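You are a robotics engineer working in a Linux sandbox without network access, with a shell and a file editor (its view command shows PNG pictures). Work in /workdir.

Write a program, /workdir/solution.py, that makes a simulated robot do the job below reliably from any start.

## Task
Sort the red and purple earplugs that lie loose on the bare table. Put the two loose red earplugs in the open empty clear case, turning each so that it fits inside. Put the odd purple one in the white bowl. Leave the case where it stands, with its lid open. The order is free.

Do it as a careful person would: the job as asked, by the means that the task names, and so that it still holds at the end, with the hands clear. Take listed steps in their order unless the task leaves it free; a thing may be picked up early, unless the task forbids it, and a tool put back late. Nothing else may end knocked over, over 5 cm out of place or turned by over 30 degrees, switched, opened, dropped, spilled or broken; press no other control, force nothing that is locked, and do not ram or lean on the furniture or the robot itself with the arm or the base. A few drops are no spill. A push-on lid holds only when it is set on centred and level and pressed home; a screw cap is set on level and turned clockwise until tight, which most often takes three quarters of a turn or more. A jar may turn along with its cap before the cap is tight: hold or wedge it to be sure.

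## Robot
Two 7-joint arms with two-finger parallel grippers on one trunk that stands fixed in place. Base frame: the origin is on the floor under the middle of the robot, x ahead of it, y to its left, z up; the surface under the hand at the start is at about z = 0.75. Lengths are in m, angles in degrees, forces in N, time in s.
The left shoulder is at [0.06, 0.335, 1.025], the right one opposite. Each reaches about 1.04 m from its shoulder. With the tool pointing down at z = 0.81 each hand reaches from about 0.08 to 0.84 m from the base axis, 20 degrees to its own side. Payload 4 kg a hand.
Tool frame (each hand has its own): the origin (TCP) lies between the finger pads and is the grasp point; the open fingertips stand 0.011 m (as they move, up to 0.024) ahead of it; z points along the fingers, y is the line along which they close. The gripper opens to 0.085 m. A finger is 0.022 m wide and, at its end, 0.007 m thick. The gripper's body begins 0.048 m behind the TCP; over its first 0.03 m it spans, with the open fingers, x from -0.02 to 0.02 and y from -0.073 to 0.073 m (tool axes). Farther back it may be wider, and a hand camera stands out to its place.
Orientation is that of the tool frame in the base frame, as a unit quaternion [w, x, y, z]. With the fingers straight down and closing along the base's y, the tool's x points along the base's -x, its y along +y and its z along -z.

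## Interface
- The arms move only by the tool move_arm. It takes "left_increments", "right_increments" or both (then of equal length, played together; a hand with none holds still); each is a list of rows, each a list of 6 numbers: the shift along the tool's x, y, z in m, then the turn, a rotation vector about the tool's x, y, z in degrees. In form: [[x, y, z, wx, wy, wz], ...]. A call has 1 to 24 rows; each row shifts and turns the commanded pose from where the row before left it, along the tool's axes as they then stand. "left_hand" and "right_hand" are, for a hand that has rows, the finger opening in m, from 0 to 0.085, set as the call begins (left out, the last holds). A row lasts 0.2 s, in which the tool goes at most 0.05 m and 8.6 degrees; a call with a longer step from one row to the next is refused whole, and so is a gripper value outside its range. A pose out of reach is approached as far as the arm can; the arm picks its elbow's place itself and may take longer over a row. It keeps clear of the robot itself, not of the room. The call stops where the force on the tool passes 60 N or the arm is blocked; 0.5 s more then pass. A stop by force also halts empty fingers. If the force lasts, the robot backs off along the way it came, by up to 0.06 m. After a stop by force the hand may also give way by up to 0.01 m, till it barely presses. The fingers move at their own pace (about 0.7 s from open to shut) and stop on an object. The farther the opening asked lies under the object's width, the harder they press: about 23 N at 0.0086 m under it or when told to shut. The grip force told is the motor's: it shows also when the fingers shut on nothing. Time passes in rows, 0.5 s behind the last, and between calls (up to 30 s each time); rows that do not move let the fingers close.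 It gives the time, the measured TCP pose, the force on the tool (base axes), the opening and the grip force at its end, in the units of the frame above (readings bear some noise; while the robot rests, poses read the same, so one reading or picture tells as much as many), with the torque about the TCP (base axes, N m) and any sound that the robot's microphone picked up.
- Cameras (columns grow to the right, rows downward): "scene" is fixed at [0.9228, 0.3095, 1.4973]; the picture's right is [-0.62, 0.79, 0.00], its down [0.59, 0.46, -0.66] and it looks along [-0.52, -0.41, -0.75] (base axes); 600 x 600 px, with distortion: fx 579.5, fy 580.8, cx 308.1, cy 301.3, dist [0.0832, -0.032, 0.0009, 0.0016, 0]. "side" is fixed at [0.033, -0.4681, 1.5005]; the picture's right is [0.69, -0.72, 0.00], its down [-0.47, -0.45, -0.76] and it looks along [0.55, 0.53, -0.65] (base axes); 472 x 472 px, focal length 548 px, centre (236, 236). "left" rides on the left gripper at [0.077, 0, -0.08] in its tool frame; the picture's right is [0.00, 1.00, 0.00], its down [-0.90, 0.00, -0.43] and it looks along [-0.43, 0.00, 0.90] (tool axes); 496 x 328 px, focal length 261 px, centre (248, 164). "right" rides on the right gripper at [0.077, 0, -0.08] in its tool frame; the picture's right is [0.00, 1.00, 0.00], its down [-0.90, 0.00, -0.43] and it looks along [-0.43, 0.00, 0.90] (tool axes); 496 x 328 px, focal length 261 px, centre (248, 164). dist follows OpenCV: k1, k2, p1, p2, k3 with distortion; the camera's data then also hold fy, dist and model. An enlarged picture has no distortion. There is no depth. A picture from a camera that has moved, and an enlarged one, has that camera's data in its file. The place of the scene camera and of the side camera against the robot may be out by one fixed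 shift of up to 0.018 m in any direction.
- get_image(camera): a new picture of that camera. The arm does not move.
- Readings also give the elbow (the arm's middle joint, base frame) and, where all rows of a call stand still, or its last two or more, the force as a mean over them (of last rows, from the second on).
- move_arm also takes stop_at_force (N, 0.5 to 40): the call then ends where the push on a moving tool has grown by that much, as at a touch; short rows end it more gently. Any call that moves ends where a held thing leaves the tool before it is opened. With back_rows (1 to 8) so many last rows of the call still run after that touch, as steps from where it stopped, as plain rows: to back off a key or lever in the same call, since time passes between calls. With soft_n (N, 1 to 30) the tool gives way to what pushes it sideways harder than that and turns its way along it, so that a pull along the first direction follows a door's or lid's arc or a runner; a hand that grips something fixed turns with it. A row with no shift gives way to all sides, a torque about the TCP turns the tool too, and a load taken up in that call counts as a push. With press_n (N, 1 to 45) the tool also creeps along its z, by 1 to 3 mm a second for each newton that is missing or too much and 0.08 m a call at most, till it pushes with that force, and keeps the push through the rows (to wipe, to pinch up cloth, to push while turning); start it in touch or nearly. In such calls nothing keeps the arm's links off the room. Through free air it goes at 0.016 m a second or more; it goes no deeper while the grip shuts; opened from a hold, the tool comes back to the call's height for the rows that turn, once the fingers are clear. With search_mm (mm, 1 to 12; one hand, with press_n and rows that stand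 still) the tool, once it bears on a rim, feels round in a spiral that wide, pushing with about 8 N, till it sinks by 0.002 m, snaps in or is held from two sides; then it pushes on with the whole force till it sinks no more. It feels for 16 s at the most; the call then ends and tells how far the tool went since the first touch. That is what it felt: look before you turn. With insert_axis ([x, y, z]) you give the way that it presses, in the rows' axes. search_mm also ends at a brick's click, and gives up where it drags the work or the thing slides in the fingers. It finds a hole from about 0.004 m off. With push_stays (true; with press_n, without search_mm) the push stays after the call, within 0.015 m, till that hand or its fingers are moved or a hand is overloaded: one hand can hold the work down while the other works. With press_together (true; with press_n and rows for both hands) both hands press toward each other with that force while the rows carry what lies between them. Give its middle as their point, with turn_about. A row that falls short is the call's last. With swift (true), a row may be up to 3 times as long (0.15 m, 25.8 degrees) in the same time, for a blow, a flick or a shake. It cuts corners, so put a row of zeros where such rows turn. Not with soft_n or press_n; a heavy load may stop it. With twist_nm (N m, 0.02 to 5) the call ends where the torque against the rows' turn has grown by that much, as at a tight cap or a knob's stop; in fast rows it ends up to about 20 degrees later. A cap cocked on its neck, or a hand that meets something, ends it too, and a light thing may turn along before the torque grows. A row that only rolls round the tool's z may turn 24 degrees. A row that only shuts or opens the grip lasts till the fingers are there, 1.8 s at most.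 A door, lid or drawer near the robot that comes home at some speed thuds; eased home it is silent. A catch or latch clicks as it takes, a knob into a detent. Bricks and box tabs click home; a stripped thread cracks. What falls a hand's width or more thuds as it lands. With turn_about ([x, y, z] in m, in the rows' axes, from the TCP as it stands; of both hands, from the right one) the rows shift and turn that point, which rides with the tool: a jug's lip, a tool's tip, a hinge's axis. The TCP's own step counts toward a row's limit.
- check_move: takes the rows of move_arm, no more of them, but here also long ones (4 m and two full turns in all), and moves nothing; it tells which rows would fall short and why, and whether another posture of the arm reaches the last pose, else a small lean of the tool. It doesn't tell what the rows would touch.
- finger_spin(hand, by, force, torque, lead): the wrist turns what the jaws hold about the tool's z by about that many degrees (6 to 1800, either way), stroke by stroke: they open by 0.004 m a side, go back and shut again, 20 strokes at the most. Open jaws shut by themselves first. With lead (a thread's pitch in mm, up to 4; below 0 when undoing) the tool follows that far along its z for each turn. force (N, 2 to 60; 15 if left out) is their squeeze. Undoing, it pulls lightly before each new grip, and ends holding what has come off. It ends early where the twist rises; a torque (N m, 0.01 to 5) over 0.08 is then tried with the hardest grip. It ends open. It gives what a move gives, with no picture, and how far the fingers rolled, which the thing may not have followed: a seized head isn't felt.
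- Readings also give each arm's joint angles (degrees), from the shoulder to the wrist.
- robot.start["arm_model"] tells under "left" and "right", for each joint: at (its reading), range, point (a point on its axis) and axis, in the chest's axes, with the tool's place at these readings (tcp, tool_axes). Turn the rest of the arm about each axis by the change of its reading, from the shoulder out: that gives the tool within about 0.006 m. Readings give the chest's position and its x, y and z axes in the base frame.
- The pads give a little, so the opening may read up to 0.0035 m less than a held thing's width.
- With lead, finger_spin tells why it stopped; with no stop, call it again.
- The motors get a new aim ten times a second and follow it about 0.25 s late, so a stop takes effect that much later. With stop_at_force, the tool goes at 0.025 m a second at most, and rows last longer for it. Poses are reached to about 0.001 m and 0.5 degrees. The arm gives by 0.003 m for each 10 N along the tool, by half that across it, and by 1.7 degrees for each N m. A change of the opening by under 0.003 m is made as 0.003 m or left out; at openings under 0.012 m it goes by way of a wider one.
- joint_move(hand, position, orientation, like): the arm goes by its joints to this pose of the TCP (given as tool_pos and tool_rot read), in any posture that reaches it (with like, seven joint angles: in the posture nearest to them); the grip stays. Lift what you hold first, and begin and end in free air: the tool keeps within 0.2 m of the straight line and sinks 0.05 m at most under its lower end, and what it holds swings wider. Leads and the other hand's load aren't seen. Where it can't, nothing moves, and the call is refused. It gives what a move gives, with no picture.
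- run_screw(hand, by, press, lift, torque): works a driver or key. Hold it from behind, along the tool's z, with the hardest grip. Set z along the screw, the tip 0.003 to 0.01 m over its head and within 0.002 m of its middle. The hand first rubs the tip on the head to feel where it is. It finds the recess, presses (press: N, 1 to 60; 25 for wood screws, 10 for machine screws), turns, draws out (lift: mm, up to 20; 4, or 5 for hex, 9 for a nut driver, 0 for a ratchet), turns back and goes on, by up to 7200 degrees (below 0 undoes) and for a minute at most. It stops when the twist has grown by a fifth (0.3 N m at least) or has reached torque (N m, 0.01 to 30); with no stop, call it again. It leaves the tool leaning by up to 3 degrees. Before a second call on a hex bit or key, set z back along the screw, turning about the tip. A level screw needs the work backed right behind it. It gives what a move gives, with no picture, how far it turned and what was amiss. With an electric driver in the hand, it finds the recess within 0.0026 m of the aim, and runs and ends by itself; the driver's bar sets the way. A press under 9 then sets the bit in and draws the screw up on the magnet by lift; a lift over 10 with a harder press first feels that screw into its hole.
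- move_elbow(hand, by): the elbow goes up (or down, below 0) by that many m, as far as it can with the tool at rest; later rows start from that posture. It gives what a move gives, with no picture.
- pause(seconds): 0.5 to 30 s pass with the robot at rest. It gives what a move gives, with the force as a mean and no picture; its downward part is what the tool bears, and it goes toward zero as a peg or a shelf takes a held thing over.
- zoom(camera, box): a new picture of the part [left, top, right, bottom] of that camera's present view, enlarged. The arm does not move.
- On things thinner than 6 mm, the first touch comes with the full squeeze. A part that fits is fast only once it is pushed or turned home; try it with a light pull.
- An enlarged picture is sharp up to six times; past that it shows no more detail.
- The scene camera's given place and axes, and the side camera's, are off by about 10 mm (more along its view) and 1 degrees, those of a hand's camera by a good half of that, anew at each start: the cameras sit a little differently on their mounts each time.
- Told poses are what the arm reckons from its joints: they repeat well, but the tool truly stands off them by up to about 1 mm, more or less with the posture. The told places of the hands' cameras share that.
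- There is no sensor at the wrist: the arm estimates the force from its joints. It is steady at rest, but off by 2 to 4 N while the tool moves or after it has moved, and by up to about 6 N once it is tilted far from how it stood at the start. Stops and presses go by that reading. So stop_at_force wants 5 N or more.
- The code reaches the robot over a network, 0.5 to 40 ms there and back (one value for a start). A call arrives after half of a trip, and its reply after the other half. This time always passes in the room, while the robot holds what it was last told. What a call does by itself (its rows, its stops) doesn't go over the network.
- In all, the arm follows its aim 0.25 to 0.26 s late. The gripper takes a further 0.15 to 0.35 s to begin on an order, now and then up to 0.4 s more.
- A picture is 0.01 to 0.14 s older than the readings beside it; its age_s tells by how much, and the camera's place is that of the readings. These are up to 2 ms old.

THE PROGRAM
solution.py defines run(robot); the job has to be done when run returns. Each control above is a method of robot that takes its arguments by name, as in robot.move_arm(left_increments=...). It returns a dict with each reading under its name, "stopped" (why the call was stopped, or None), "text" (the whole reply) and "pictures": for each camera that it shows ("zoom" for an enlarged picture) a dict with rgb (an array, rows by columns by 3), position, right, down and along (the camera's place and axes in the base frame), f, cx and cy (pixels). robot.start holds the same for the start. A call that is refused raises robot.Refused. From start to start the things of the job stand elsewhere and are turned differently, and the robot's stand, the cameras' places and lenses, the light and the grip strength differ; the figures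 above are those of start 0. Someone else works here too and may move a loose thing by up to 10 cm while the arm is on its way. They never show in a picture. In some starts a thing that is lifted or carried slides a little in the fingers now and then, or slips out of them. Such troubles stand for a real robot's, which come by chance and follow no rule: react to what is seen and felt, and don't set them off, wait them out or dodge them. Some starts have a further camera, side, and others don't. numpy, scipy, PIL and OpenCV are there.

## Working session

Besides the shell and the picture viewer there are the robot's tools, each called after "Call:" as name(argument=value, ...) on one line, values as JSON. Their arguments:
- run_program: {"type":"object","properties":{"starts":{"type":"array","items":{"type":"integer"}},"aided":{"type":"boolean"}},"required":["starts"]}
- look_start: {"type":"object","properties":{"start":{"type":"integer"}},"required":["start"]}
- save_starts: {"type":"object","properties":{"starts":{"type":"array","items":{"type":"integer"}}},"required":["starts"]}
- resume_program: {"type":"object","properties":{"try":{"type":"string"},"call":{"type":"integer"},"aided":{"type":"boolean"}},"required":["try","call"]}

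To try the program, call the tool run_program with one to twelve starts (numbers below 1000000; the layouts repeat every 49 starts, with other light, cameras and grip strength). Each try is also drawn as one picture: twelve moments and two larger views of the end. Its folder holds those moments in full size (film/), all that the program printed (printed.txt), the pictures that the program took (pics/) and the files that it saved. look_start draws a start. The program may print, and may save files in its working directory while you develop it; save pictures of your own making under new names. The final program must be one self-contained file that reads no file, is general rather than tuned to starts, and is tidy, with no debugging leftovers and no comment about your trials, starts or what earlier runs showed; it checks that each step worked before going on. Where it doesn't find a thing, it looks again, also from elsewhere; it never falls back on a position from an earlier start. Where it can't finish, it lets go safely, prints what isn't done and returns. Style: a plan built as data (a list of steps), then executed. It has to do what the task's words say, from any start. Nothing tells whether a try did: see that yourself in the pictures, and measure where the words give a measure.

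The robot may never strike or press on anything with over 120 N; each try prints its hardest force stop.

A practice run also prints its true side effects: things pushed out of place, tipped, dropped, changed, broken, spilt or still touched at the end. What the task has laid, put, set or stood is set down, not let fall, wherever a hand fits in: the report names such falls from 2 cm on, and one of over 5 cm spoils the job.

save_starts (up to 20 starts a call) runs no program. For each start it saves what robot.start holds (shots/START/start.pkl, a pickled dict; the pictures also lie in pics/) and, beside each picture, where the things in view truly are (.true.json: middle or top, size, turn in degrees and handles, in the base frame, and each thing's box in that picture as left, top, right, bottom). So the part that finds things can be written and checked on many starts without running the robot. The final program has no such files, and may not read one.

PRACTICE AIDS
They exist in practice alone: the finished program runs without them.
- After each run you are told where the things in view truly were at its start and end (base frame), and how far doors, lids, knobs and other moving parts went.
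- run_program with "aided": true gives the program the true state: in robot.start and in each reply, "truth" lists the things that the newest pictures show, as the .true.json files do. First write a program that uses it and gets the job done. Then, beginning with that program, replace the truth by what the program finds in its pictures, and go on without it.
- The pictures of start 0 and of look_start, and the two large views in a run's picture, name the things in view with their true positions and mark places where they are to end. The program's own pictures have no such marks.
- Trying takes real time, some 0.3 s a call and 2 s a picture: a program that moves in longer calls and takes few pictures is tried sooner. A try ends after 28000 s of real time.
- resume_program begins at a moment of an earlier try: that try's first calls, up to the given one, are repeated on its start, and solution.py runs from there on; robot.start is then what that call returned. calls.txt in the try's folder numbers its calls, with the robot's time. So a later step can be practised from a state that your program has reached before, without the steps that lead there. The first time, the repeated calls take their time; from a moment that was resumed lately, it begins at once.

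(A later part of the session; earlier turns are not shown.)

View /workdir/dev/a.png

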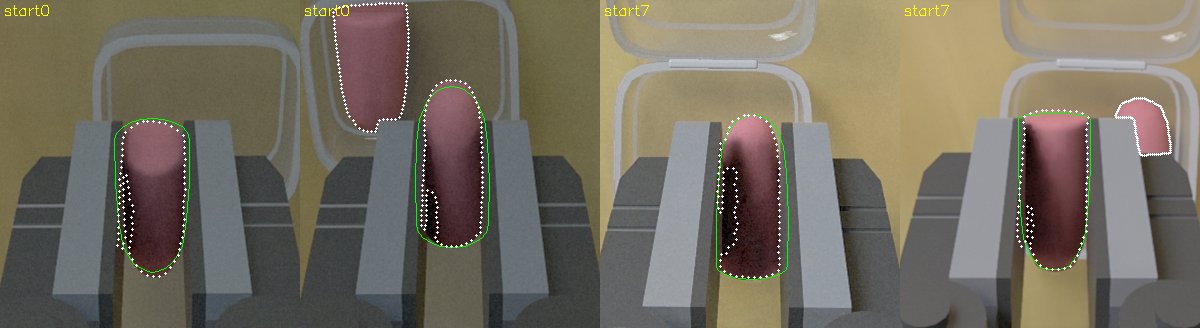

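Call:
run_program(starts=[1,2,3,4,5,6,10,13,18,21,24,27])

```text
start 1: the program ran to its end; ended at 215 s after 114 calls; force stops 0; side effects: none; picture: runs/011_start1/film.png
truly, at the start (base frame, m): earplug middle [0.484, -0.015, 0.755], turned -128.0 degrees; spare case middle [0.799, 0.084, 0.755], turned 11.0 degrees; earplug middle [0.69, 0.376, 0.755], turned -70.0 degrees; earplug middle [0.686, 0.163, 0.755], turned 28.0 degrees; bowl middle [0.5, -0.172, 0.773], turned -48.0 degrees; sorting tray middle [0.58, 0.33, 0.761], turned -88.0 degrees; case lid middle [0.694, -0.063, 0.784], turned to -0.0 degrees (shut 0.0, open 170.0); case lid middle [0.695, -0.1, 0.784], turned to -0.0 degrees (shut 0.0, open 170.0); earplug middle [0.689, -0.102, 0.775], turned -79.0 degrees; earplug middle [0.694, -0.07, 0.775], turned 3.0 degrees; earplug middle [0.693, -0.056, 0.775], turned -177.0 degrees; earplug case middle [0.694, -0.063, 0.773], turned -90.0 degrees; earplug case middle [0.696, -0.1, 0.773], turned -172.0 degrees; earplug middle [0.702, -0.099, 0.775], turned 101.0 degrees; earplug middle [0.755, 0.341, 0.76]; case lid middle [0.694, -0.059, 0.766], turned to -0.0 degrees (shut 0.0, open 170.0)
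truly, at the end (base frame, m): earplug middle [0.803, 0.077, 0.757], turned -170.0 degrees; spare case middle [0.799, 0.084, 0.755], turned 11.0 degrees; earplug middle [0.796, 0.091, 0.757], turned 11.0 degrees; earplug middle [0.497, -0.173, 0.762], turned 34.0 degrees; bowl middle [0.5, -0.172, 0.773], turned -48.0 degrees; jar lid middle [0.63, -0.4, 0.859], turned 180.0 degrees; knobbed jar middle [0.63, -0.4, 0.8], turned 180.0 degrees; spare zip bag middle [0.577, 0.603, 0.751]; sorting tray middle [0.58, 0.33, 0.761], turned -88.0 degrees
truly, parts that move: case lid turns from 0 (shut) to 170 (open) degrees: -0 at the start, -0 to -0 on the way, -0 at the end; case lid turns from 0 (shut) to 170 (open) degrees: -0 at the start, -0 to -0 on the way, -0 at the end; case lid turns from 0 (shut) to 170 (open) degrees: -0 at the start, -0 to -0 on the way, -0 at the end; case lid turns from 0 (shut) to 170 (open) degrees: 145.3 at the start, 145.3 to 145.4 on the way, 145.4 at the end; case lid turns from 0 (shut) to 170 (open) degrees: -0 at the start, -0 to -0 on the way, -0 at the end; case lid turns from 0 (shut) to 170 (open) degrees: 145.3 at the start, 145.3 to 145.3 on the way, 145.3 at the end; case lid turns from 0 (shut) to 170 (open) degrees: -0 at the start, -0 to -0 on the way, -0 at the end; case lid turns from 0 (shut) to 170 (open) degrees: -0 at the start, -0 to -0 on the way, -0 at the end
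done: the purple earplug in the white bowl
done: the first red earplug in the case
done: the second red earplug in the case

start 2: the program ran to its end; ended at 471 s after 272 calls; force stops 0; side effects: none; picture: runs/011_start2/film.png
truly, at the start (base frame, m): earplug middle [0.527, -0.013, 0.755], turned 125.0 degrees; spare case middle [0.747, -0.001, 0.755], turned 18.0 degrees; earplug middle [0.763, 0.15, 0.755], turned -21.0 degrees; earplug middle [0.607, 0.145, 0.755], turned 145.0 degrees; bowl middle [0.554, -0.13, 0.773], turned 62.0 degrees; jar lid middle [0.63, -0.45, 0.859], turned 180.0 degrees; case lid middle [0.695, -0.15, 0.784], turned to -0.0 degrees (shut 0.0, open 170.0); earplug middle [0.689, -0.152, 0.775], turned -79.0 degrees; case lid middle [0.697, -0.187, 0.766], turned to -0.0 degrees (shut 0.0, open 170.0); earplug case middle [0.695, -0.15, 0.773], turned -172.0 degrees; case lid middle [0.694, -0.113, 0.784], turned to -0.0 degrees (shut 0.0, open 170.0); earplug middle [0.702, -0.149, 0.775], turned 101.0 degrees; earplug middle [0.691, -0.189, 0.758], turned -80.0 degrees; earplug middle [0.694, -0.12, 0.775], turned 3.0 degrees; case lid middle [0.695, -0.146, 0.766], turned to -0.0 degrees (shut 0.0, open 170.0); earplug case middle [0.697, -0.188, 0.756], turned -173.0 degrees
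truly, at the end (base frame, m): earplug middle [0.742, -0.005, 0.757], turned 109.0 degrees; spare case middle [0.747, -0.001, 0.755], turned 18.0 degrees; earplug middle [0.754, 0.004, 0.757], turned -70.0 degrees; earplug middle [0.553, -0.13, 0.762], turned -154.0 degrees; bowl middle [0.554, -0.13, 0.773], turned 62.0 degrees; jar lid middle [0.63, -0.45, 0.859], turned 180.0 degrees; spare zip bag middle [0.577, 0.553, 0.751]; knobbed jar middle [0.63, -0.45, 0.8], turned 180.0 degrees; sorting tray middle [0.58, 0.28, 0.761], turned -88.0 degrees; kitchen scale tare button middle [0.729, 0.495, 0.769], slid to -0.0 (shut 0.0, open 0.002)
truly, parts that move: case lid turns from 0 (shut) to 170 (open) degrees: -0 at the start, -0 to -0 on the way, -0 at the end; case lid turns from 0 (shut) to 170 (open) degrees: -0 at the start, -0 to -0 on the way, -0 at the end; case lid turns from 0 (shut) to 170 (open) degrees: -0 at the start, -0 to -0 on the way, -0 at the end; case lid turns from 0 (shut) to 170 (open) degrees: -0 at the start, -0 to -0 on the way, -0 at the end; kitchen scale tare button slides from 0 (shut) to 2 (open) mm: -0 at the start, -0 to -0 on the way, -0 at the end; case lid turns from 0 (shut) to 170 (open) degrees: 145.3 at the start, 145.3 to 145.3 on the way, 145.3 at the end; case lid turns from 0 (shut) to 170 (open) degrees: 145.3 at the start, 145.3 to 145.3 on the way, 145.3 at the end; case lid turns from 0 (shut) to 170 (open) degrees: -0 at the start, -0 to -0 on the way, -0 at the end
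the second red earplug in the case: the pictures of the red earplug do not agree
the second red earplug in the case: the pictures of the red earplug do not agree
the second red earplug in the case: the pictures of the red earplug do not agree
the second red earplug in the case: the pictures of the red earplug do not agree
the second red earplug in the case: the pictures of the red earplug do not agree
the second red earplug in the case: the pictures of the red earplug do not agree
the second red earplug in the case: the pictures of the red earplug do not agree
done: the purple earplug in the white bowl
NOT DONE: the first red earplug in the case
NOT DONE: the second red earplug in the case

start 3: the program ran to its end; ended at 237 s after 118 calls; force stops 0; side effects: none; picture: runs/011_start3/film.png
truly, at the start (base frame, m): earplug middle [0.515, -0.113, 0.755], turned -82.0 degrees; spare case middle [0.563, -0.133, 0.755], turned -69.0 degrees; earplug middle [0.837, 0.22, 0.755], turned 16.0 degrees; earplug middle [0.68, 0.354, 0.755], turned 138.0 degrees; bowl middle [0.492, -0.244, 0.773], turned -7.0 degrees; case lid middle [0.596, -0.12, 0.767], turned to 145.3 degrees (shut 0.0, open 170.0); jar lid middle [0.63, -0.4, 0.859], turned 180.0 degrees; sorting tray middle [0.58, 0.33, 0.761], turned -88.0 degrees; case lid middle [0.696, -0.1, 0.784], turned to -0.0 degrees (shut 0.0, open 170.0); earplug middle [0.689, -0.102, 0.775], turned -79.0 degrees; case lid middle [0.694, -0.063, 0.784], turned to -0.0 degrees (shut 0.0, open 170.0); earplug case middle [0.696, -0.1, 0.773], turned -172.0 degrees; case lid middle [0.697, -0.137, 0.766], turned to -0.0 degrees (shut 0.0, open 170.0); earplug middle [0.702, -0.098, 0.775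], turned 101.0 degrees; earplug middle [0.694, -0.069, 0.775], turned 3.0 degrees; knobbed jar middle [0.63, -0.4, 0.8], turned 180.0 degrees
truly, at the end (base frame, m): earplug middle [0.558, -0.128, 0.757], turned 21.0 degrees; spare case middle [0.563, -0.133, 0.755], turned -69.0 degrees; earplug middle [0.563, -0.141, 0.757], turned 20.0 degrees; earplug middle [0.497, -0.238, 0.762], turned -131.0 degrees; bowl middle [0.492, -0.244, 0.773], turned -7.0 degrees; jar lid middle [0.63, -0.4, 0.859], turned 180.0 degrees; knobbed jar middle [0.63, -0.4, 0.8], turned 180.0 degrees; spare zip bag middle [0.577, 0.603, 0.751]; sorting tray middle [0.58, 0.33, 0.761], turned -88.0 degrees; kitchen scale tare button middle [0.729, 0.545, 0.769], slid to -0.0 (shut 0.0, open 0.002)
truly, parts that move: case lid turns from 0 (shut) to 170 (open) degrees: 145.3 at the start, 145.3 to 145.3 on the way, 145.3 at the end; case lid turns from 0 (shut) to 170 (open) degrees: -0 at the start, -0 to -0 on the way, -0 at the end; case lid turns from 0 (shut) to 170 (open) degrees: -0 at the start, -0 to -0 on the way, -0 at the end; case lid turns from 0 (shut) to 170 (open) degrees: -0 at the start, -0 to -0 on the way, -0 at the end; kitchen scale tare button slides from 0 (shut) to 2 (open) mm: -0 at the start, -0 to -0 on the way, -0 at the end; case lid turns from 0 (shut) to 170 (open) degrees: -0 at the start, -0 to -0 on the way, -0 at the end
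done: the purple earplug in the white bowl
done: the first red earplug in the case
done: the second red earplug in the case

start 4: the program ran to its end; ended at 236 s after 128 calls; force stops 0; side effects: none; picture: runs/011_start4/film.png
truly, at the start (base frame, m): earplug middle [0.715, 0.013, 0.755], turned 48.0 degrees; spare case middle [0.796, -0.017, 0.755], turned -34.0 degrees; earplug middle [0.758, 0.1, 0.755], turned 84.0 degrees; earplug middle [0.622, 0.116, 0.755], turned -158.0 degrees; bowl middle [0.546, -0.246, 0.773], turned 0.0 degrees; sorting tray middle [0.58, 0.23, 0.761], turned -88.0 degrees; case lid middle [0.695, -0.2, 0.784], turned to -0.0 degrees (shut 0.0, open 170.0); earplug middle [0.689, -0.202, 0.775], turned -79.0 degrees; case lid middle [0.694, -0.163, 0.784], turned to -0.0 degrees (shut 0.0, open 170.0); jar lid middle [0.63, -0.5, 0.859], turned 180.0 degrees; earplug case middle [0.695, -0.2, 0.773], turned -172.0 degrees; case lid middle [0.697, -0.237, 0.766], turned to -0.0 degrees (shut 0.0, open 170.0); earplug middle [0.702, -0.199, 0.775], turned 101.0 degrees; earplug middle [0.694, -0.17, 0.775], turned 3.0 degrees; earplug middle [0.691, -0.239, 0.758], turned -80.0 degrees; case lid middle [0.695, -0.196, 0.766], turned to -0.0 degrees (shut 0.0, open 170.0)
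truly, at the end (base frame, m): earplug middle [0.789, -0.016, 0.757], turned 57.0 degrees; spare case middle [0.796, -0.017, 0.755], turned -34.0 degrees; earplug middle [0.802, -0.025, 0.757], turned 55.0 degrees; earplug middle [0.55, -0.244, 0.762], turned -131.0 degrees; bowl middle [0.546, -0.246, 0.773], turned 0.0 degrees; jar lid middle [0.63, -0.5, 0.859], turned 180.0 degrees; spare zip bag middle [0.577, 0.503, 0.751]; knobbed jar middle [0.63, -0.5, 0.8], turned 180.0 degrees; sorting tray middle [0.58, 0.23, 0.761], turned -88.0 degrees
truly, parts that move: case lid turns from 0 (shut) to 170 (open) degrees: -0 at the start, -0 to -0 on the way, -0 at the end; case lid turns from 0 (shut) to 170 (open) degrees: -0 at the start, -0 to -0 on the way, -0 at the end; case lid turns from 0 (shut) to 170 (open) degrees: -0 at the start, -0 to -0 on the way, -0 at the end; case lid turns from 0 (shut) to 170 (open) degrees: -0 at the start, -0 to -0 on the way, -0 at the end; kitchen scale tare button slides from 0 (shut) to 2 (open) mm: -0 at the start, -0 to -0 on the way, -0 at the end; case lid turns from 0 (shut) to 170 (open) degrees: 145.3 at the start, 145.3 to 145.3 on the way, 145.3 at the end; case lid turns from 0 (shut) to 170 (open) degrees: -0 at the start, -0 to -0 on the way, -0 at the end; case lid turns from 0 (shut) to 170 (open) degrees: 145.3 at the start, 145.3 to 145.3 on the way, 145.3 at the end
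done: the purple earplug in the white bowl
done: the first red earplug in the case
done: the second red earplug in the case

start 5: the program ran to its end; ended at 430 s after 221 calls; force stops 0; side effects: none; picture: runs/011_start5/film.png
truly, at the start (base frame, m): earplug middle [0.527, -0.141, 0.755], turned -26.0 degrees; spare case middle [0.769, 0.077, 0.755], turned 47.0 degrees; earplug middle [0.538, 0.147, 0.755], turned -56.0 degrees; earplug middle [0.532, 0.336, 0.755], turned 39.0 degrees; bowl middle [0.664, 0.039, 0.773], turned 2.0 degrees; sorting tray middle [0.63, 0.28, 0.761], turned -88.0 degrees; spare zip bag middle [0.627, 0.553, 0.751]; kitchen scale tare button middle [0.779, 0.495, 0.769], slid to -0.0 (shut 0.0, open 0.002); earplug middle [0.805, 0.291, 0.76]; earplug middle [0.816, 0.336, 0.76]; case lid middle [0.744, -0.113, 0.784], turned to -0.0 degrees (shut 0.0, open 170.0); earplug middle [0.743, -0.106, 0.775], turned -177.0 degrees; earplug middle [0.744, -0.12, 0.775], turned 3.0 degrees; case lid middle [0.745, -0.15, 0.784], turned to -0.0 degrees (shut 0.0, open 170.0); earplug middle [0.739, -0.152, 0.775], turned -79.0 degrees; earplug case middle [0.744, -0.113, 0.773], turned -90.0 degrees
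truly, at the end (base frame, m): earplug middle [0.761, 0.078, 0.76], turned 45.0 degrees; spare case middle [0.769, 0.077, 0.755], turned 47.0 degrees; earplug middle [0.538, 0.147, 0.755], turned -56.0 degrees; earplug middle [0.663, 0.037, 0.762], turned -8.0 degrees; bowl middle [0.664, 0.039, 0.773], turned 2.0 degrees; jar lid middle [0.68, -0.45, 0.859], turned 180.0 degrees; spare zip bag middle [0.627, 0.553, 0.751]; knobbed jar middle [0.68, -0.45, 0.8], turned 180.0 degrees; sorting tray middle [0.63, 0.28, 0.761], turned -88.0 degrees
truly, parts that move: kitchen scale tare button slides from 0 (shut) to 2 (open) mm: -0 at the start, -0 to -0 on the way, -0 at the end; case lid turns from 0 (shut) to 170 (open) degrees: -0 at the start, -0 to -0 on the way, -0 at the end; case lid turns from 0 (shut) to 170 (open) degrees: -0 at the start, -0 to -0 on the way, -0 at the end; case lid turns from 0 (shut) to 170 (open) degrees: -0 at the start, -0 to -0 on the way, -0 at the end; case lid turns from 0 (shut) to 170 (open) degrees: 145.3 at the start, 145.3 to 145.3 on the way, 145.3 at the end; case lid turns from 0 (shut) to 170 (open) degrees: 145.3 at the start, 145.3 to 145.3 on the way, 145.3 at the end; case lid turns from 0 (shut) to 170 (open) degrees: -0 at the start, -0 to -0 on the way, -0 at the end; case lid turns from 0 (shut) to 170 (open) degrees: -0 at the start, -0 to -0 on the way, -0 at the end
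the first red earplug in the case: the left hand finds no grip on the red earplug
the first red earplug in the case: the left hand finds no grip on the red earplug
the first red earplug in the case: the left hand finds no grip on the red earplug
the first red earplug in the case: the left hand finds no grip on the red earplug
the first red earplug in the case: the left hand finds no grip on the red earplug
the first red earplug in the case: the left hand finds no grip on the red earplug
the first red earplug in the case: the left hand finds no grip on the red earplug
the second red earplug in the case: the left hand finds no grip on the red earplug
the second red earplug in the case: the left hand finds no grip on the red earplug
the second red earplug in the case: the left hand finds no grip on the red earplug
the second red earplug in the case: the left hand finds no grip on the red earplug
the second red earplug in the case: the left hand finds no grip on the red earplug
the second red earplug in the case: the left hand finds no grip on the red earplug
the second red earplug in the case: the left hand finds no grip on the red earplug
the second red earplug in the case: the left hand finds no grip on the red earplug
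done: the purple earplug in the white bowl
NOT DONE: the first red earplug in the case
NOT DONE: the second red earplug in the case

start 6: the program ran to its end; ended at 212 s after 114 calls; force stops 0; side effects: none; picture: runs/011_start6/film.png
truly, at the start (base frame, m): earplug middle [0.586, -0.007, 0.755], turned -4.0 degrees; spare case middle [0.772, 0.133, 0.755], turned 109.0 degrees; earplug middle [0.481, 0.325, 0.755], turned -103.0 degrees; earplug middle [0.685, 0.162, 0.755], turned 101.0 degrees; bowl middle [0.493, 0.017, 0.773], turned -3.0 degrees; sorting tray middle [0.58, 0.33, 0.761], turned -88.0 degrees; case lid middle [0.696, -0.1, 0.784], turned to -0.0 degrees (shut 0.0, open 170.0); earplug middle [0.689, -0.102, 0.775], turned -79.0 degrees; case lid middle [0.694, -0.063, 0.784], turned to -0.0 degrees (shut 0.0, open 170.0); earplug middle [0.694, -0.069, 0.775], turned 3.0 degrees; earplug case middle [0.696, -0.1, 0.773], turned -172.0 degrees; earplug middle [0.693, -0.056, 0.775], turned -177.0 degrees; earplug middle [0.702, -0.098, 0.775], turned 101.0 degrees; earplug case middle [0.694, -0.063, 0.773], turned -90.0 degrees; case lid middle [0.695, -0.096, 0.766], turned to -0.0 degrees (shut 0.0, open 170.0); case lid middle [0.697, -0.137, 0.766], turned to -0.0 degrees (shut 0.0, open 170.0)
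truly, at the end (base frame, m): earplug middle [0.768, 0.138, 0.757], turned 17.0 degrees; spare case middle [0.772, 0.133, 0.755], turned 109.0 degrees; earplug middle [0.778, 0.125, 0.757], turned -162.0 degrees; earplug middle [0.493, 0.017, 0.762], turned 178.0 degrees; bowl middle [0.493, 0.017, 0.773], turned -3.0 degrees; jar lid middle [0.63, -0.4, 0.859], turned 180.0 degrees; knobbed jar middle [0.63, -0.4, 0.8], turned 180.0 degrees; spare zip bag middle [0.577, 0.603, 0.751]; sorting tray middle [0.58, 0.33, 0.761], turned -88.0 degrees
truly, parts that move: case lid turns from 0 (shut) to 170 (open) degrees: -0 at the start, -0 to -0 on the way, -0 at the end; case lid turns from 0 (shut) to 170 (open) degrees: -0 at the start, -0 to -0 on the way, -0 at the end; case lid turns from 0 (shut) to 170 (open) degrees: -0 at the start, -0 to -0 on the way, -0 at the end; case lid turns from 0 (shut) to 170 (open) degrees: -0 at the start, -0 to -0 on the way, -0 at the end; kitchen scale tare button slides from 0 (shut) to 2 (open) mm: -0 at the start, -0 to -0 on the way, -0 at the end; case lid turns from 0 (shut) to 170 (open) degrees: 145.3 at the start, 145.3 to 145.4 on the way, 145.4 at the end; case lid turns from 0 (shut) to 170 (open) degrees: -0 at the start, -0 to -0 on the way, -0 at the end; case lid turns from 0 (shut) to 170 (open) degrees: -0 at the start, -0 to -0 on the way, -0 at the end
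done: the purple earplug in the white bowl
done: the first red earplug in the case
done: the second red earplug in the case

start 10: the program ran to its end; ended at 239 s after 132 calls; force stops 0; side effects: none; picture: runs/011_start10/film.png
truly, at the start (base frame, m): earplug middle [0.853, -0.153, 0.755], turned -112.0 degrees; spare case middle [0.719, 0.028, 0.755], turned -75.0 degrees; earplug middle [0.795, 0.162, 0.755], turned 76.0 degrees; earplug middle [0.629, 0.141, 0.755], turned -120.0 degrees; bowl middle [0.522, 0.061, 0.773], turned 18.0 degrees; sorting tray middle [0.63, 0.28, 0.761], turned -88.0 degrees; jar lid middle [0.68, -0.45, 0.859], turned 180.0 degrees; knobbed jar middle [0.68, -0.45, 0.8], turned 180.0 degrees
truly, at the end (base frame, m): earplug middle [0.721, 0.021, 0.757], turned -165.0 degrees; spare case middle [0.719, 0.028, 0.755], turned -75.0 degrees; earplug middle [0.714, 0.034, 0.757], turned 14.0 degrees; earplug middle [0.52, 0.06, 0.762], turned 168.0 degrees; bowl middle [0.522, 0.061, 0.773], turned 18.0 degrees; jar lid middle [0.68, -0.45, 0.859], turned 180.0 degrees; spare zip bag middle [0.627, 0.553, 0.751]; knobbed jar middle [0.68, -0.45, 0.8], turned 180.0 degrees; sorting tray middle [0.63, 0.28, 0.761], turned -88.0 degrees
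truly, parts that move: case lid turns from 0 (shut) to 170 (open) degrees: 145.3 at the start, 145.3 to 145.3 on the way, 145.3 at the end; case lid turns from 0 (shut) to 170 (open) degrees: -0 at the start, -0 to -0 on the way, -0 at the end; case lid turns from 0 (shut) to 170 (open) degrees: -0 at the start, -0 to -0 on the way, -0 at the end; case lid turns from 0 (shut) to 170 (open) degrees: 145.3 at the start, 145.3 to 145.3 on the way, 145.3 at the end; case lid turns from 0 (shut) to 170 (open) degrees: -0 at the start, -0 to -0 on the way, -0 at the end; case lid turns from 0 (shut) to 170 (open) degrees: -0 at the start, -0 to -0 on the way, -0 at the end; case lid turns from 0 (shut) to 170 (open) degrees: -0 at the start, -0 to -0 on the way, -0 at the end; case lid turns from 0 (shut) to 170 (open) degrees: -0 at the start, -0 to -0 on the way, -0 at the end
done: the purple earplug in the white bowl
done: the first red earplug in the case
done: the second red earplug in the case

start 13: the program ran to its end; ended at 254 s after 140 calls; force stops 0; side effects: none; picture: runs/011_start13/film.png
truly, at the start (base frame, m): earplug middle [0.827, 0.128, 0.755], turned -125.0 degrees; spare case middle [0.547, 0.048, 0.755], turned 149.0 degrees; earplug middle [0.734, 0.381, 0.755], turned 21.0 degrees; earplug middle [0.538, 0.211, 0.755], turned 0.0 degrees; bowl middle [0.713, 0.063, 0.773], turned 14.0 degrees; case lid middle [0.528, 0.017, 0.767], turned to 145.3 degrees (shut 0.0, open 170.0); case lid middle [0.745, -0.1, 0.784], turned to -0.0 degrees (shut 0.0, open 170.0); earplug middle [0.739, -0.102, 0.775], turned -79.0 degrees; sorting tray middle [0.63, 0.33, 0.761], turned -88.0 degrees; case lid middle [0.744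, -0.063, 0.784], turned to -0.0 degrees (shut 0.0, open 170.0); earplug case middle [0.746, -0.1, 0.773], turned -172.0 degrees; earplug middle [0.744, -0.07, 0.775], turned 3.0 degrees; earplug middle [0.752, -0.099, 0.775], turned 101.0 degrees; earplug middle [0.743, -0.056, 0.775], turned -177.0 degrees; case lid middle [0.747, -0.137, 0.766], turned to -0.0 degrees (shut 0.0, open 170.0); case lid middle [0.745, -0.096, 0.766], turned to -0.0 degrees (shut 0.0, open 170.0)
truly, at the end (base frame, m): earplug middle [0.541, 0.054, 0.757], turned -121.0 degrees; spare case middle [0.547, 0.048, 0.755], turned 149.0 degrees; earplug middle [0.55, 0.043, 0.757], turned 58.0 degrees; earplug middle [0.711, 0.062, 0.762], turned -12.0 degrees; bowl middle [0.713, 0.063, 0.773], turned 14.0 degrees; jar lid middle [0.68, -0.4, 0.859], turned 180.0 degrees; spare zip bag middle [0.627, 0.603, 0.751]; knobbed jar middle [0.68, -0.4, 0.8], turned 180.0 degrees; sorting tray middle [0.63, 0.33, 0.761], turned -88.0 degrees
truly, parts that move: case lid turns from 0 (shut) to 170 (open) degrees: 145.3 at the start, 145.3 to 145.3 on the way, 145.3 at the end; case lid turns from 0 (shut) to 170 (open) degrees: -0 at the start, -0 to -0 on the way, -0 at the end; case lid turns from 0 (shut) to 170 (open) degrees: -0 at the start, -0 to -0 on the way, -0 at the end; case lid turns from 0 (shut) to 170 (open) degrees: -0 at the start, -0 to -0 on the way, -0 at the end; case lid turns from 0 (shut) to 170 (open) degrees: -0 at the start, -0 to -0 on the way, -0 at the end; case lid turns from 0 (shut) to 170 (open) degrees: -0 at the start, -0 to -0 on the way, -0 at the end; case lid turns from 0 (shut) to 170 (open) degrees: 145.3 at the start, 145.3 to 145.4 on the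 way, 145.4 at the end; case lid turns from 0 (shut) to 170 (open) degrees: -0 at the start, -0 to -0 on the way, -0 at the end
done: the purple earplug in the white bowl
done: the first red earplug in the case
done: the second red earplug in the case

start 18: the program ran to its end; ended at 463 s after 241 calls; force stops 0; side effects: none; picture: runs/011_start18/film.png
truly, at the start (base frame, m): earplug middle [0.474, -0.105, 0.755], turned 97.0 degrees; spare case middle [0.755, -0.093, 0.755], turned -69.0 degrees; earplug middle [0.674, 0.294, 0.755], turned -14.0 degrees; earplug middle [0.741, 0.087, 0.755], turned 40.0 degrees; bowl middle [0.542, -0.234, 0.773], turned -57.0 degrees; case lid middle [0.695, -0.2, 0.784], turned to -0.0 degrees (shut 0.0, open 170.0); case lid middle [0.694, -0.163, 0.784], turned to -0.0 degrees (shut 0.0, open 170.0); earplug middle [0.689, -0.202, 0.775], turned -79.0 degrees; earplug middle [0.694, -0.17, 0.775], turned 3.0 degrees; earplug middle [0.693, -0.156, 0.775], turned -177.0 degrees; earplug case middle [0.695, -0.2, 0.773], turned -172.0 degrees; earplug middle [0.702, -0.199, 0.775], turned 101.0 degrees; earplug case middle [0.694, -0.163, 0.773], turned -90.0 degrees; case lid middle [0.695, -0.196, 0.766], turned to -0.0 degrees (shut 0.0, open 170.0); case lid middle [0.694, -0.159, 0.766], turned to -0.0 degrees (shut 0.0, open 170.0); case lid middle [0.697, -0.237, 0.766], turned to -0.0 degrees (shut 0.0, open 170.0)
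truly, at the end (base frame, m): earplug middle [0.754, -0.084, 0.757], turned -155.0 degrees; spare case middle [0.755, -0.093, 0.755], turned -69.0 degrees; earplug middle [0.674, 0.294, 0.755], turned -14.0 degrees; earplug middle [0.539, -0.234, 0.762], turned 48.0 degrees; bowl middle [0.542, -0.234, 0.773], turned -57.0 degrees; jar lid middle [0.63, -0.5, 0.859], turned 180.0 degrees; spare zip bag middle [0.577, 0.503, 0.751]; knobbed jar middle [0.63, -0.5, 0.8], turned 180.0 degrees; sorting tray middle [0.58, 0.23, 0.761], turned -88.0 degrees; kitchen scale tare button middle [0.729, 0.445, 0.769], slid to -0.0 (shut 0.0, open 0.002)
truly, parts that move: case lid turns from 0 (shut) to 170 (open) degrees: -0 at the start, -0 to -0 on the way, -0 at the end; case lid turns from 0 (shut) to 170 (open) degrees: -0 at the start, -0 to -0 on the way, -0 at the end; case lid turns from 0 (shut) to 170 (open) degrees: -0 at the start, -0 to -0 on the way, -0 at the end; case lid turns from 0 (shut) to 170 (open) degrees: -0 at the start, -0 to -0 on the way, -0 at the end; case lid turns from 0 (shut) to 170 (open) degrees: -0 at the start, -0 to -0 on the way, -0 at the end; kitchen scale tare button slides from 0 (shut) to 2 (open) mm: -0 at the start, -0 to -0 on the way, -0 at the end; case lid turns from 0 (shut) to 170 (open) degrees: 145.3 at the start, 145.3 to 145.3 on the way, 145.3 at the end; case lid turns from 0 (shut) to 170 (open) degrees: 145.3 at the start, 145.3 to 145.3 on the way, 145.3 at the end
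the first red earplug in the case: the right hand finds no grip on the red earplug
the first red earplug in the case: the right hand finds no grip on the red earplug
the first red earplug in the case: the right hand finds no grip on the red earplug
the first red earplug in the case: the right hand finds no grip on the red earplug
the first red earplug in the case: the red earplug is not in the fingers
the first red earplug in the case: the right hand finds no grip on the red earplug
the first red earplug in the case: the right hand finds no grip on the red earplug
the second red earplug in the case: the right hand finds no grip on the red earplug
the second red earplug in the case: the right hand finds no grip on the red earplug
the second red earplug in the case: the right hand finds no grip on the red earplug
the second red earplug in the case: the right hand finds no grip on the red earplug
the second red earplug in the case: the right hand finds no grip on the red earplug
the second red earplug in the case: the right hand finds no grip on the red earplug
the second red earplug in the case: the right hand finds no grip on the red earplug
the second red earplug in the case: the right hand finds no grip on the red earplug
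done: the purple earplug in the white bowl
NOT DONE: the first red earplug in the case
NOT DONE: the second red earplug in the case

start 21: the program ran to its end; ended at 250 s after 133 calls; force stops 0; side effects: none; picture: runs/011_start21/film.png
truly, at the start (base frame, m): earplug middle [0.875, 0.006, 0.755], turned -109.0 degrees; spare case middle [0.689, -0.043, 0.755], turned 41.0 degrees; earplug middle [0.667, 0.351, 0.755], turned -75.0 degrees; earplug middle [0.676, 0.262, 0.755], turned -21.0 degrees; bowl middle [0.509, -0.264, 0.773], turned 116.0 degrees; sorting tray middle [0.58, 0.28, 0.761], turned -88.0 degrees; earplug middle [0.755, 0.291, 0.76]; case lid middle [0.694, -0.113, 0.784], turned to -0.0 degrees (shut 0.0, open 170.0); case lid middle [0.695, -0.15, 0.784], turned to -0.0 degrees (shut 0.0, open 170.0); earplug middle [0.764, 0.245, 0.76]; earplug middle [0.689, -0.152, 0.775], turned -79.0 degrees; earplug middle [0.694, -0.12, 0.775], turned 3.0 degrees; earplug middle [0.693, -0.106, 0.775], turned -177.0 degrees; case lid middle [0.666, -0.016, 0.767], turned to 145.3 degrees (shut 0.0, open 170.0); earplug case middle [0.694, -0.113, 0.773], turned -90.0 degrees; earplug middle [0.766, 0.336, 0.76]
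truly, at the end (base frame, m): earplug middle [0.696, -0.039, 0.757], turned 129.0 degrees; spare case middle [0.689, -0.043, 0.755], turned 41.0 degrees; earplug middle [0.685, -0.043, 0.758], turned -51.0 degrees; earplug middle [0.508, -0.267, 0.762], turned 51.0 degrees; bowl middle [0.509, -0.264, 0.773], turned 116.0 degrees; jar lid middle [0.63, -0.45, 0.859], turned 180.0 degrees; spare zip bag middle [0.577, 0.553, 0.751]; knobbed jar middle [0.63, -0.45, 0.8], turned 180.0 degrees; sorting tray middle [0.58, 0.28, 0.761], turned -88.0 degrees; kitchen scale tare button middle [0.729, 0.495, 0.769], slid to -0.0 (shut 0.0, open 0.002)
truly, parts that move: case lid turns from 0 (shut) to 170 (open) degrees: -0 at the start, -0 to -0 on the way, -0 at the end; case lid turns from 0 (shut) to 170 (open) degrees: -0 at the start, -0 to -0 on the way, -0 at the end; case lid turns from 0 (shut) to 170 (open) degrees: 145.3 at the start, 145.3 to 145.3 on the way, 145.3 at the end; kitchen scale tare button slides from 0 (shut) to 2 (open) mm: -0 at the start, -0 to -0 on the way, -0 at the end; case lid turns from 0 (shut) to 170 (open) degrees: 145.3 at the start, 145.3 to 145.3 on the way, 145.3 at the end; case lid turns from 0 (shut) to 170 (open) degrees: -0 at the start, -0 to -0 on the way, -0 at the end; case lid turns from 0 (shut) to 170 (open) degrees: -0 at the start, -0 to -0 on the way, -0 at the end; case lid turns from 0 (shut) to 170 (open) degrees: -0 at the start, -0 to -0 on the way, -0 at the end
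done: the purple earplug in the white bowl
done: the first red earplug in the case
done: the second red earplug in the case

start 24: the program crashed; ended at 209 s after 109 calls; force stops 0; side effects: none; picture: runs/011_start24/film.png
truly, at the start (base frame, m): earplug middle [0.58, -0.14, 0.755], turned -67.0 degrees; spare case middle [0.671, 0.075, 0.755], turned -94.0 degrees; earplug middle [0.878, 0.12, 0.755], turned 75.0 degrees; earplug middle [0.596, 0.167, 0.755], turned -33.0 degrees; bowl middle [0.488, -0.265, 0.773], turned 13.0 degrees; jar lid middle [0.63, -0.45, 0.859], turned 180.0 degrees; knobbed jar middle [0.63, -0.45, 0.8], turned 180.0 degrees; case lid middle [0.695, -0.15, 0.784], turned to -0.0 degrees (shut 0.0, open 170.0); earplug middle [0.689, -0.152, 0.775], turned -79.0 degrees; case lid middle [0.697, -0.187, 0.766], turned to -0.0 degrees (shut 0.0, open 170.0); earplug case middle [0.695, -0.15, 0.773], turned -172.0 degrees; earplug middle [0.691, -0.189, 0.758], turned -80.0 degrees; sorting tray middle [0.58, 0.28, 0.761], turned -88.0 degrees; earplug middle [0.702, -0.149, 0.775], turned 101.0 degrees; case lid middle [0.694, -0.113, 0.784], turned to -0.0 degrees (shut 0.0, open 170.0); earplug middle [0.694, -0.12, 0.775], turned 3.0 degrees
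truly, at the end (base frame, m): earplug middle [0.669, 0.067, 0.757], turned -3.0 degrees; spare case middle [0.671, 0.075, 0.755], turned -94.0 degrees; earplug middle [0.857, 0.102, 0.755], turned 78.0 degrees; earplug middle [0.486, -0.267, 0.762], turned 52.0 degrees; bowl middle [0.488, -0.265, 0.773], turned 13.0 degrees; case lid middle [0.707, 0.072, 0.767], turned to 145.3 degrees (shut 0.0, open 170.0); earplug middle [0.806, 0.231, 0.76]; earplug middle [0.764, 0.245, 0.76]; earplug middle [0.728, -0.105, 0.775], turned -171.0 degrees; case lid middle [0.73, -0.112, 0.784], turned to -0.0 degrees (shut 0.0, open 170.0); earplug middle [0.799, 0.274, 0.76]; case lid middle [0.73, -0.108, 0.766], turned to -0.0 degrees (shut 0.0, open 170.0); earplug case middle [0.73, -0.112, 0.773], turned 96.0 degrees; earplug case middle [0.73, -0.108, 0.756], turned -179.0 degrees; earplug middle [0.732, -0.118, 0.775], turned 9.0 degrees; sorting tray middle [0.78, 0.28, 0.761], turned -93.0 degrees
truly, parts that move: case lid turns from 0 (shut) to 170 (open) degrees: -0 at the start, -0 to -0 on the way, -0 at the end; case lid turns from 0 (shut) to 170 (open) degrees: -0 at the start, -0 to -0 on the way, -0 at the end; case lid turns from 0 (shut) to 170 (open) degrees: -0 at the start, -0 to -0 on the way, -0 at the end; kitchen scale tare button slides from 0 (shut) to 2 (open) mm: -0 at the start, -0 to -0 on the way, -0 at the end; case lid turns from 0 (shut) to 170 (open) degrees: 145.3 at the start, 145.3 to 145.3 on the way, 145.3 at the end; case lid turns from 0 (shut) to 170 (open) degrees: 145.3 at the start, 145.3 to 145.3 on the way, 145.3 at the end; case lid turns from 0 (shut) to 170 (open) degrees: -0 at the start, -0 to -0 on the way, -0 at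 the end; case lid turns from 0 (shut) to 170 (open) degrees: -0 at the start, -0 to -0 on the way, -0 at the end
the second red earplug in the case: the red earplug is not in the fingers
Traceback (most recent call last):
  File "solution.py", line 1130, in carry_out
    self.attempt(step)
    ~~~~~~~~~~~~^^^^^^
  File "solution.py", line 1118, in attempt
    self.pick(self.take(hand), plug)
    ~~~~~~~~~^^^^^^^^^^^^^^^^^^^^^^^
  File "solution.py", line 1029, in pick
    self.check_grip()
    ~~~~~~~~~~~~~~~^^
  File "solution.py", line 1035, in check_grip
    raise Setback(f"the {self.grip.held.colour} earplug is not in the fingers")
<run_path>.Setback: the red earplug is not in the fingers

During handling of the above exception, another exception occurred:

Traceback (most recent call last):
  File "solution.py", line 1182, in run
    _run(_Spy(robot))
    ~~~~^^^^^^^^^^^^^
  File "solution.py", line 1143, in run
    job.carry_out(step)
    ~~~~~~~~~~~~~^^^^^^
  File "solution.py", line 1133, in carry_out
    self.let_go()
    ~~~~~~~~~~~^^
  File "solution.py", line 1104, in let_go
    self.set_down(hand.pose.tip)
    ~~~~~~~~~~~~~^^^^^^^^^^^^^^^
  File "solution.py", line 1069, in set_down
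    self.carry(pose.raised_to(CARRY_HEIGHT))
    ~~~~~~~~~~^^^^^^^^^^^^^^^^^^^^^^^^^^^^^^
  File "solution.py", line 1042, in carry
    hand.travel(goal, BOWL_RIM + 0.009 if in_the_way else CARRY_HEIGHT, step=0.025)
    ~~~~~~~~~~~^^^^^^^^^^^^^^^^^^^^^^^^^^^^^^^^^^^^^^^^^^^^^^^^^^^^^^^^^^^^^^^^^^^^
  File "solution.py", line 583, in travel
    self.move(*way, goal, **options)
    ~~~~~~~~~^^^^^^^^^^^^^^^^^^^^^^^
  File "solution.py", line 570, in move
    raise Setback(f"the {self.name} hand was stopped: {self.reading['stopped']}")
<run_path>.Setback: the left hand was stopped: stopped in row 6 (left hand): the held thing left the tool; the commanded pose is now the measured one

start 27: the program ran to its end; ended at 230 s after 122 calls; force stops 0; side effects: none; picture: runs/011_start27/film.png
truly, at the start (base frame, m): earplug middle [0.483, -0.194, 0.755], turned -100.0 degrees; spare case middle [0.817, 0.027, 0.755], turned -117.0 degrees; earplug middle [0.6, 0.108, 0.755], turned 22.0 degrees; earplug middle [0.672, 0.082, 0.755], turned -167.0 degrees; bowl middle [0.478, -0.017, 0.773], turned -65.0 degrees; sorting tray middle [0.58, 0.23, 0.761], turned -88.0 degrees; earplug middle [0.755, 0.241, 0.76]; earplug middle [0.764, 0.196, 0.76]; earplug middle [0.766, 0.286, 0.76]; sorting tray middle [0.78, 0.23, 0.761], turned -93.0 degrees; case lid middle [0.694, -0.163, 0.784], turned to -0.0 degrees (shut 0.0, open 170.0); case lid middle [0.696, -0.2, 0.784], turned to -0.0 degrees (shut 0.0, open 170.0); earplug middle [0.799, 0.225, 0.76]; earplug middle [0.689, -0.202, 0.775], turned -79.0 degrees; earplug middle [0.694, -0.169, 0.775], turned 3.0 degrees; spare zip bag middle [0.577, 0.503, 0.751]
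truly, at the end (base frame, m): earplug middle [0.812, 0.031, 0.757], turned -115.0 degrees; spare case middle [0.817, 0.027, 0.755], turned -117.0 degrees; earplug middle [0.825, 0.022, 0.758], turned 62.0 degrees; earplug middle [0.479, -0.019, 0.762], turned -176.0 degrees; bowl middle [0.478, -0.017, 0.773], turned -65.0 degrees; jar lid middle [0.63, -0.5, 0.859], turned 180.0 degrees; spare zip bag middle [0.577, 0.503, 0.751]; knobbed jar middle [0.63, -0.5, 0.8], turned 180.0 degrees; sorting tray middle [0.58, 0.23, 0.761], turned -88.0 degrees
truly, parts that move: case lid turns from 0 (shut) to 170 (open) degrees: -0 at the start, -0 to -0 on the way, -0 at the end; case lid turns from 0 (shut) to 170 (open) degrees: -0 at the start, -0 to -0 on the way, -0 at the end; case lid turns from 0 (shut) to 170 (open) degrees: -0 at the start, -0 to -0 on the way, -0 at the end; kitchen scale tare button slides from 0 (shut) to 2 (open) mm: -0 at the start, -0 to -0 on the way, -0 at the end; case lid turns from 0 (shut) to 170 (open) degrees: 145.3 at the start, -0 to 145.3 on the way, 145.3 at the end; case lid turns from 0 (shut) to 170 (open) degrees: 145.3 at the start, 145.3 to 145.3 on the way, 145.3 at the end; case lid turns from 0 (shut) to 170 (open) degrees: -0 at the start, -0 to -0 on the way, -0 at the end; case lid turns from 0 (shut) to 170 (open) degrees: -0 at the start, -0 to -0 on the way, -0 at the end
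done: the purple earplug in the white bowl
done: the first red earplug in the case
done: the second red earplug in the case
```

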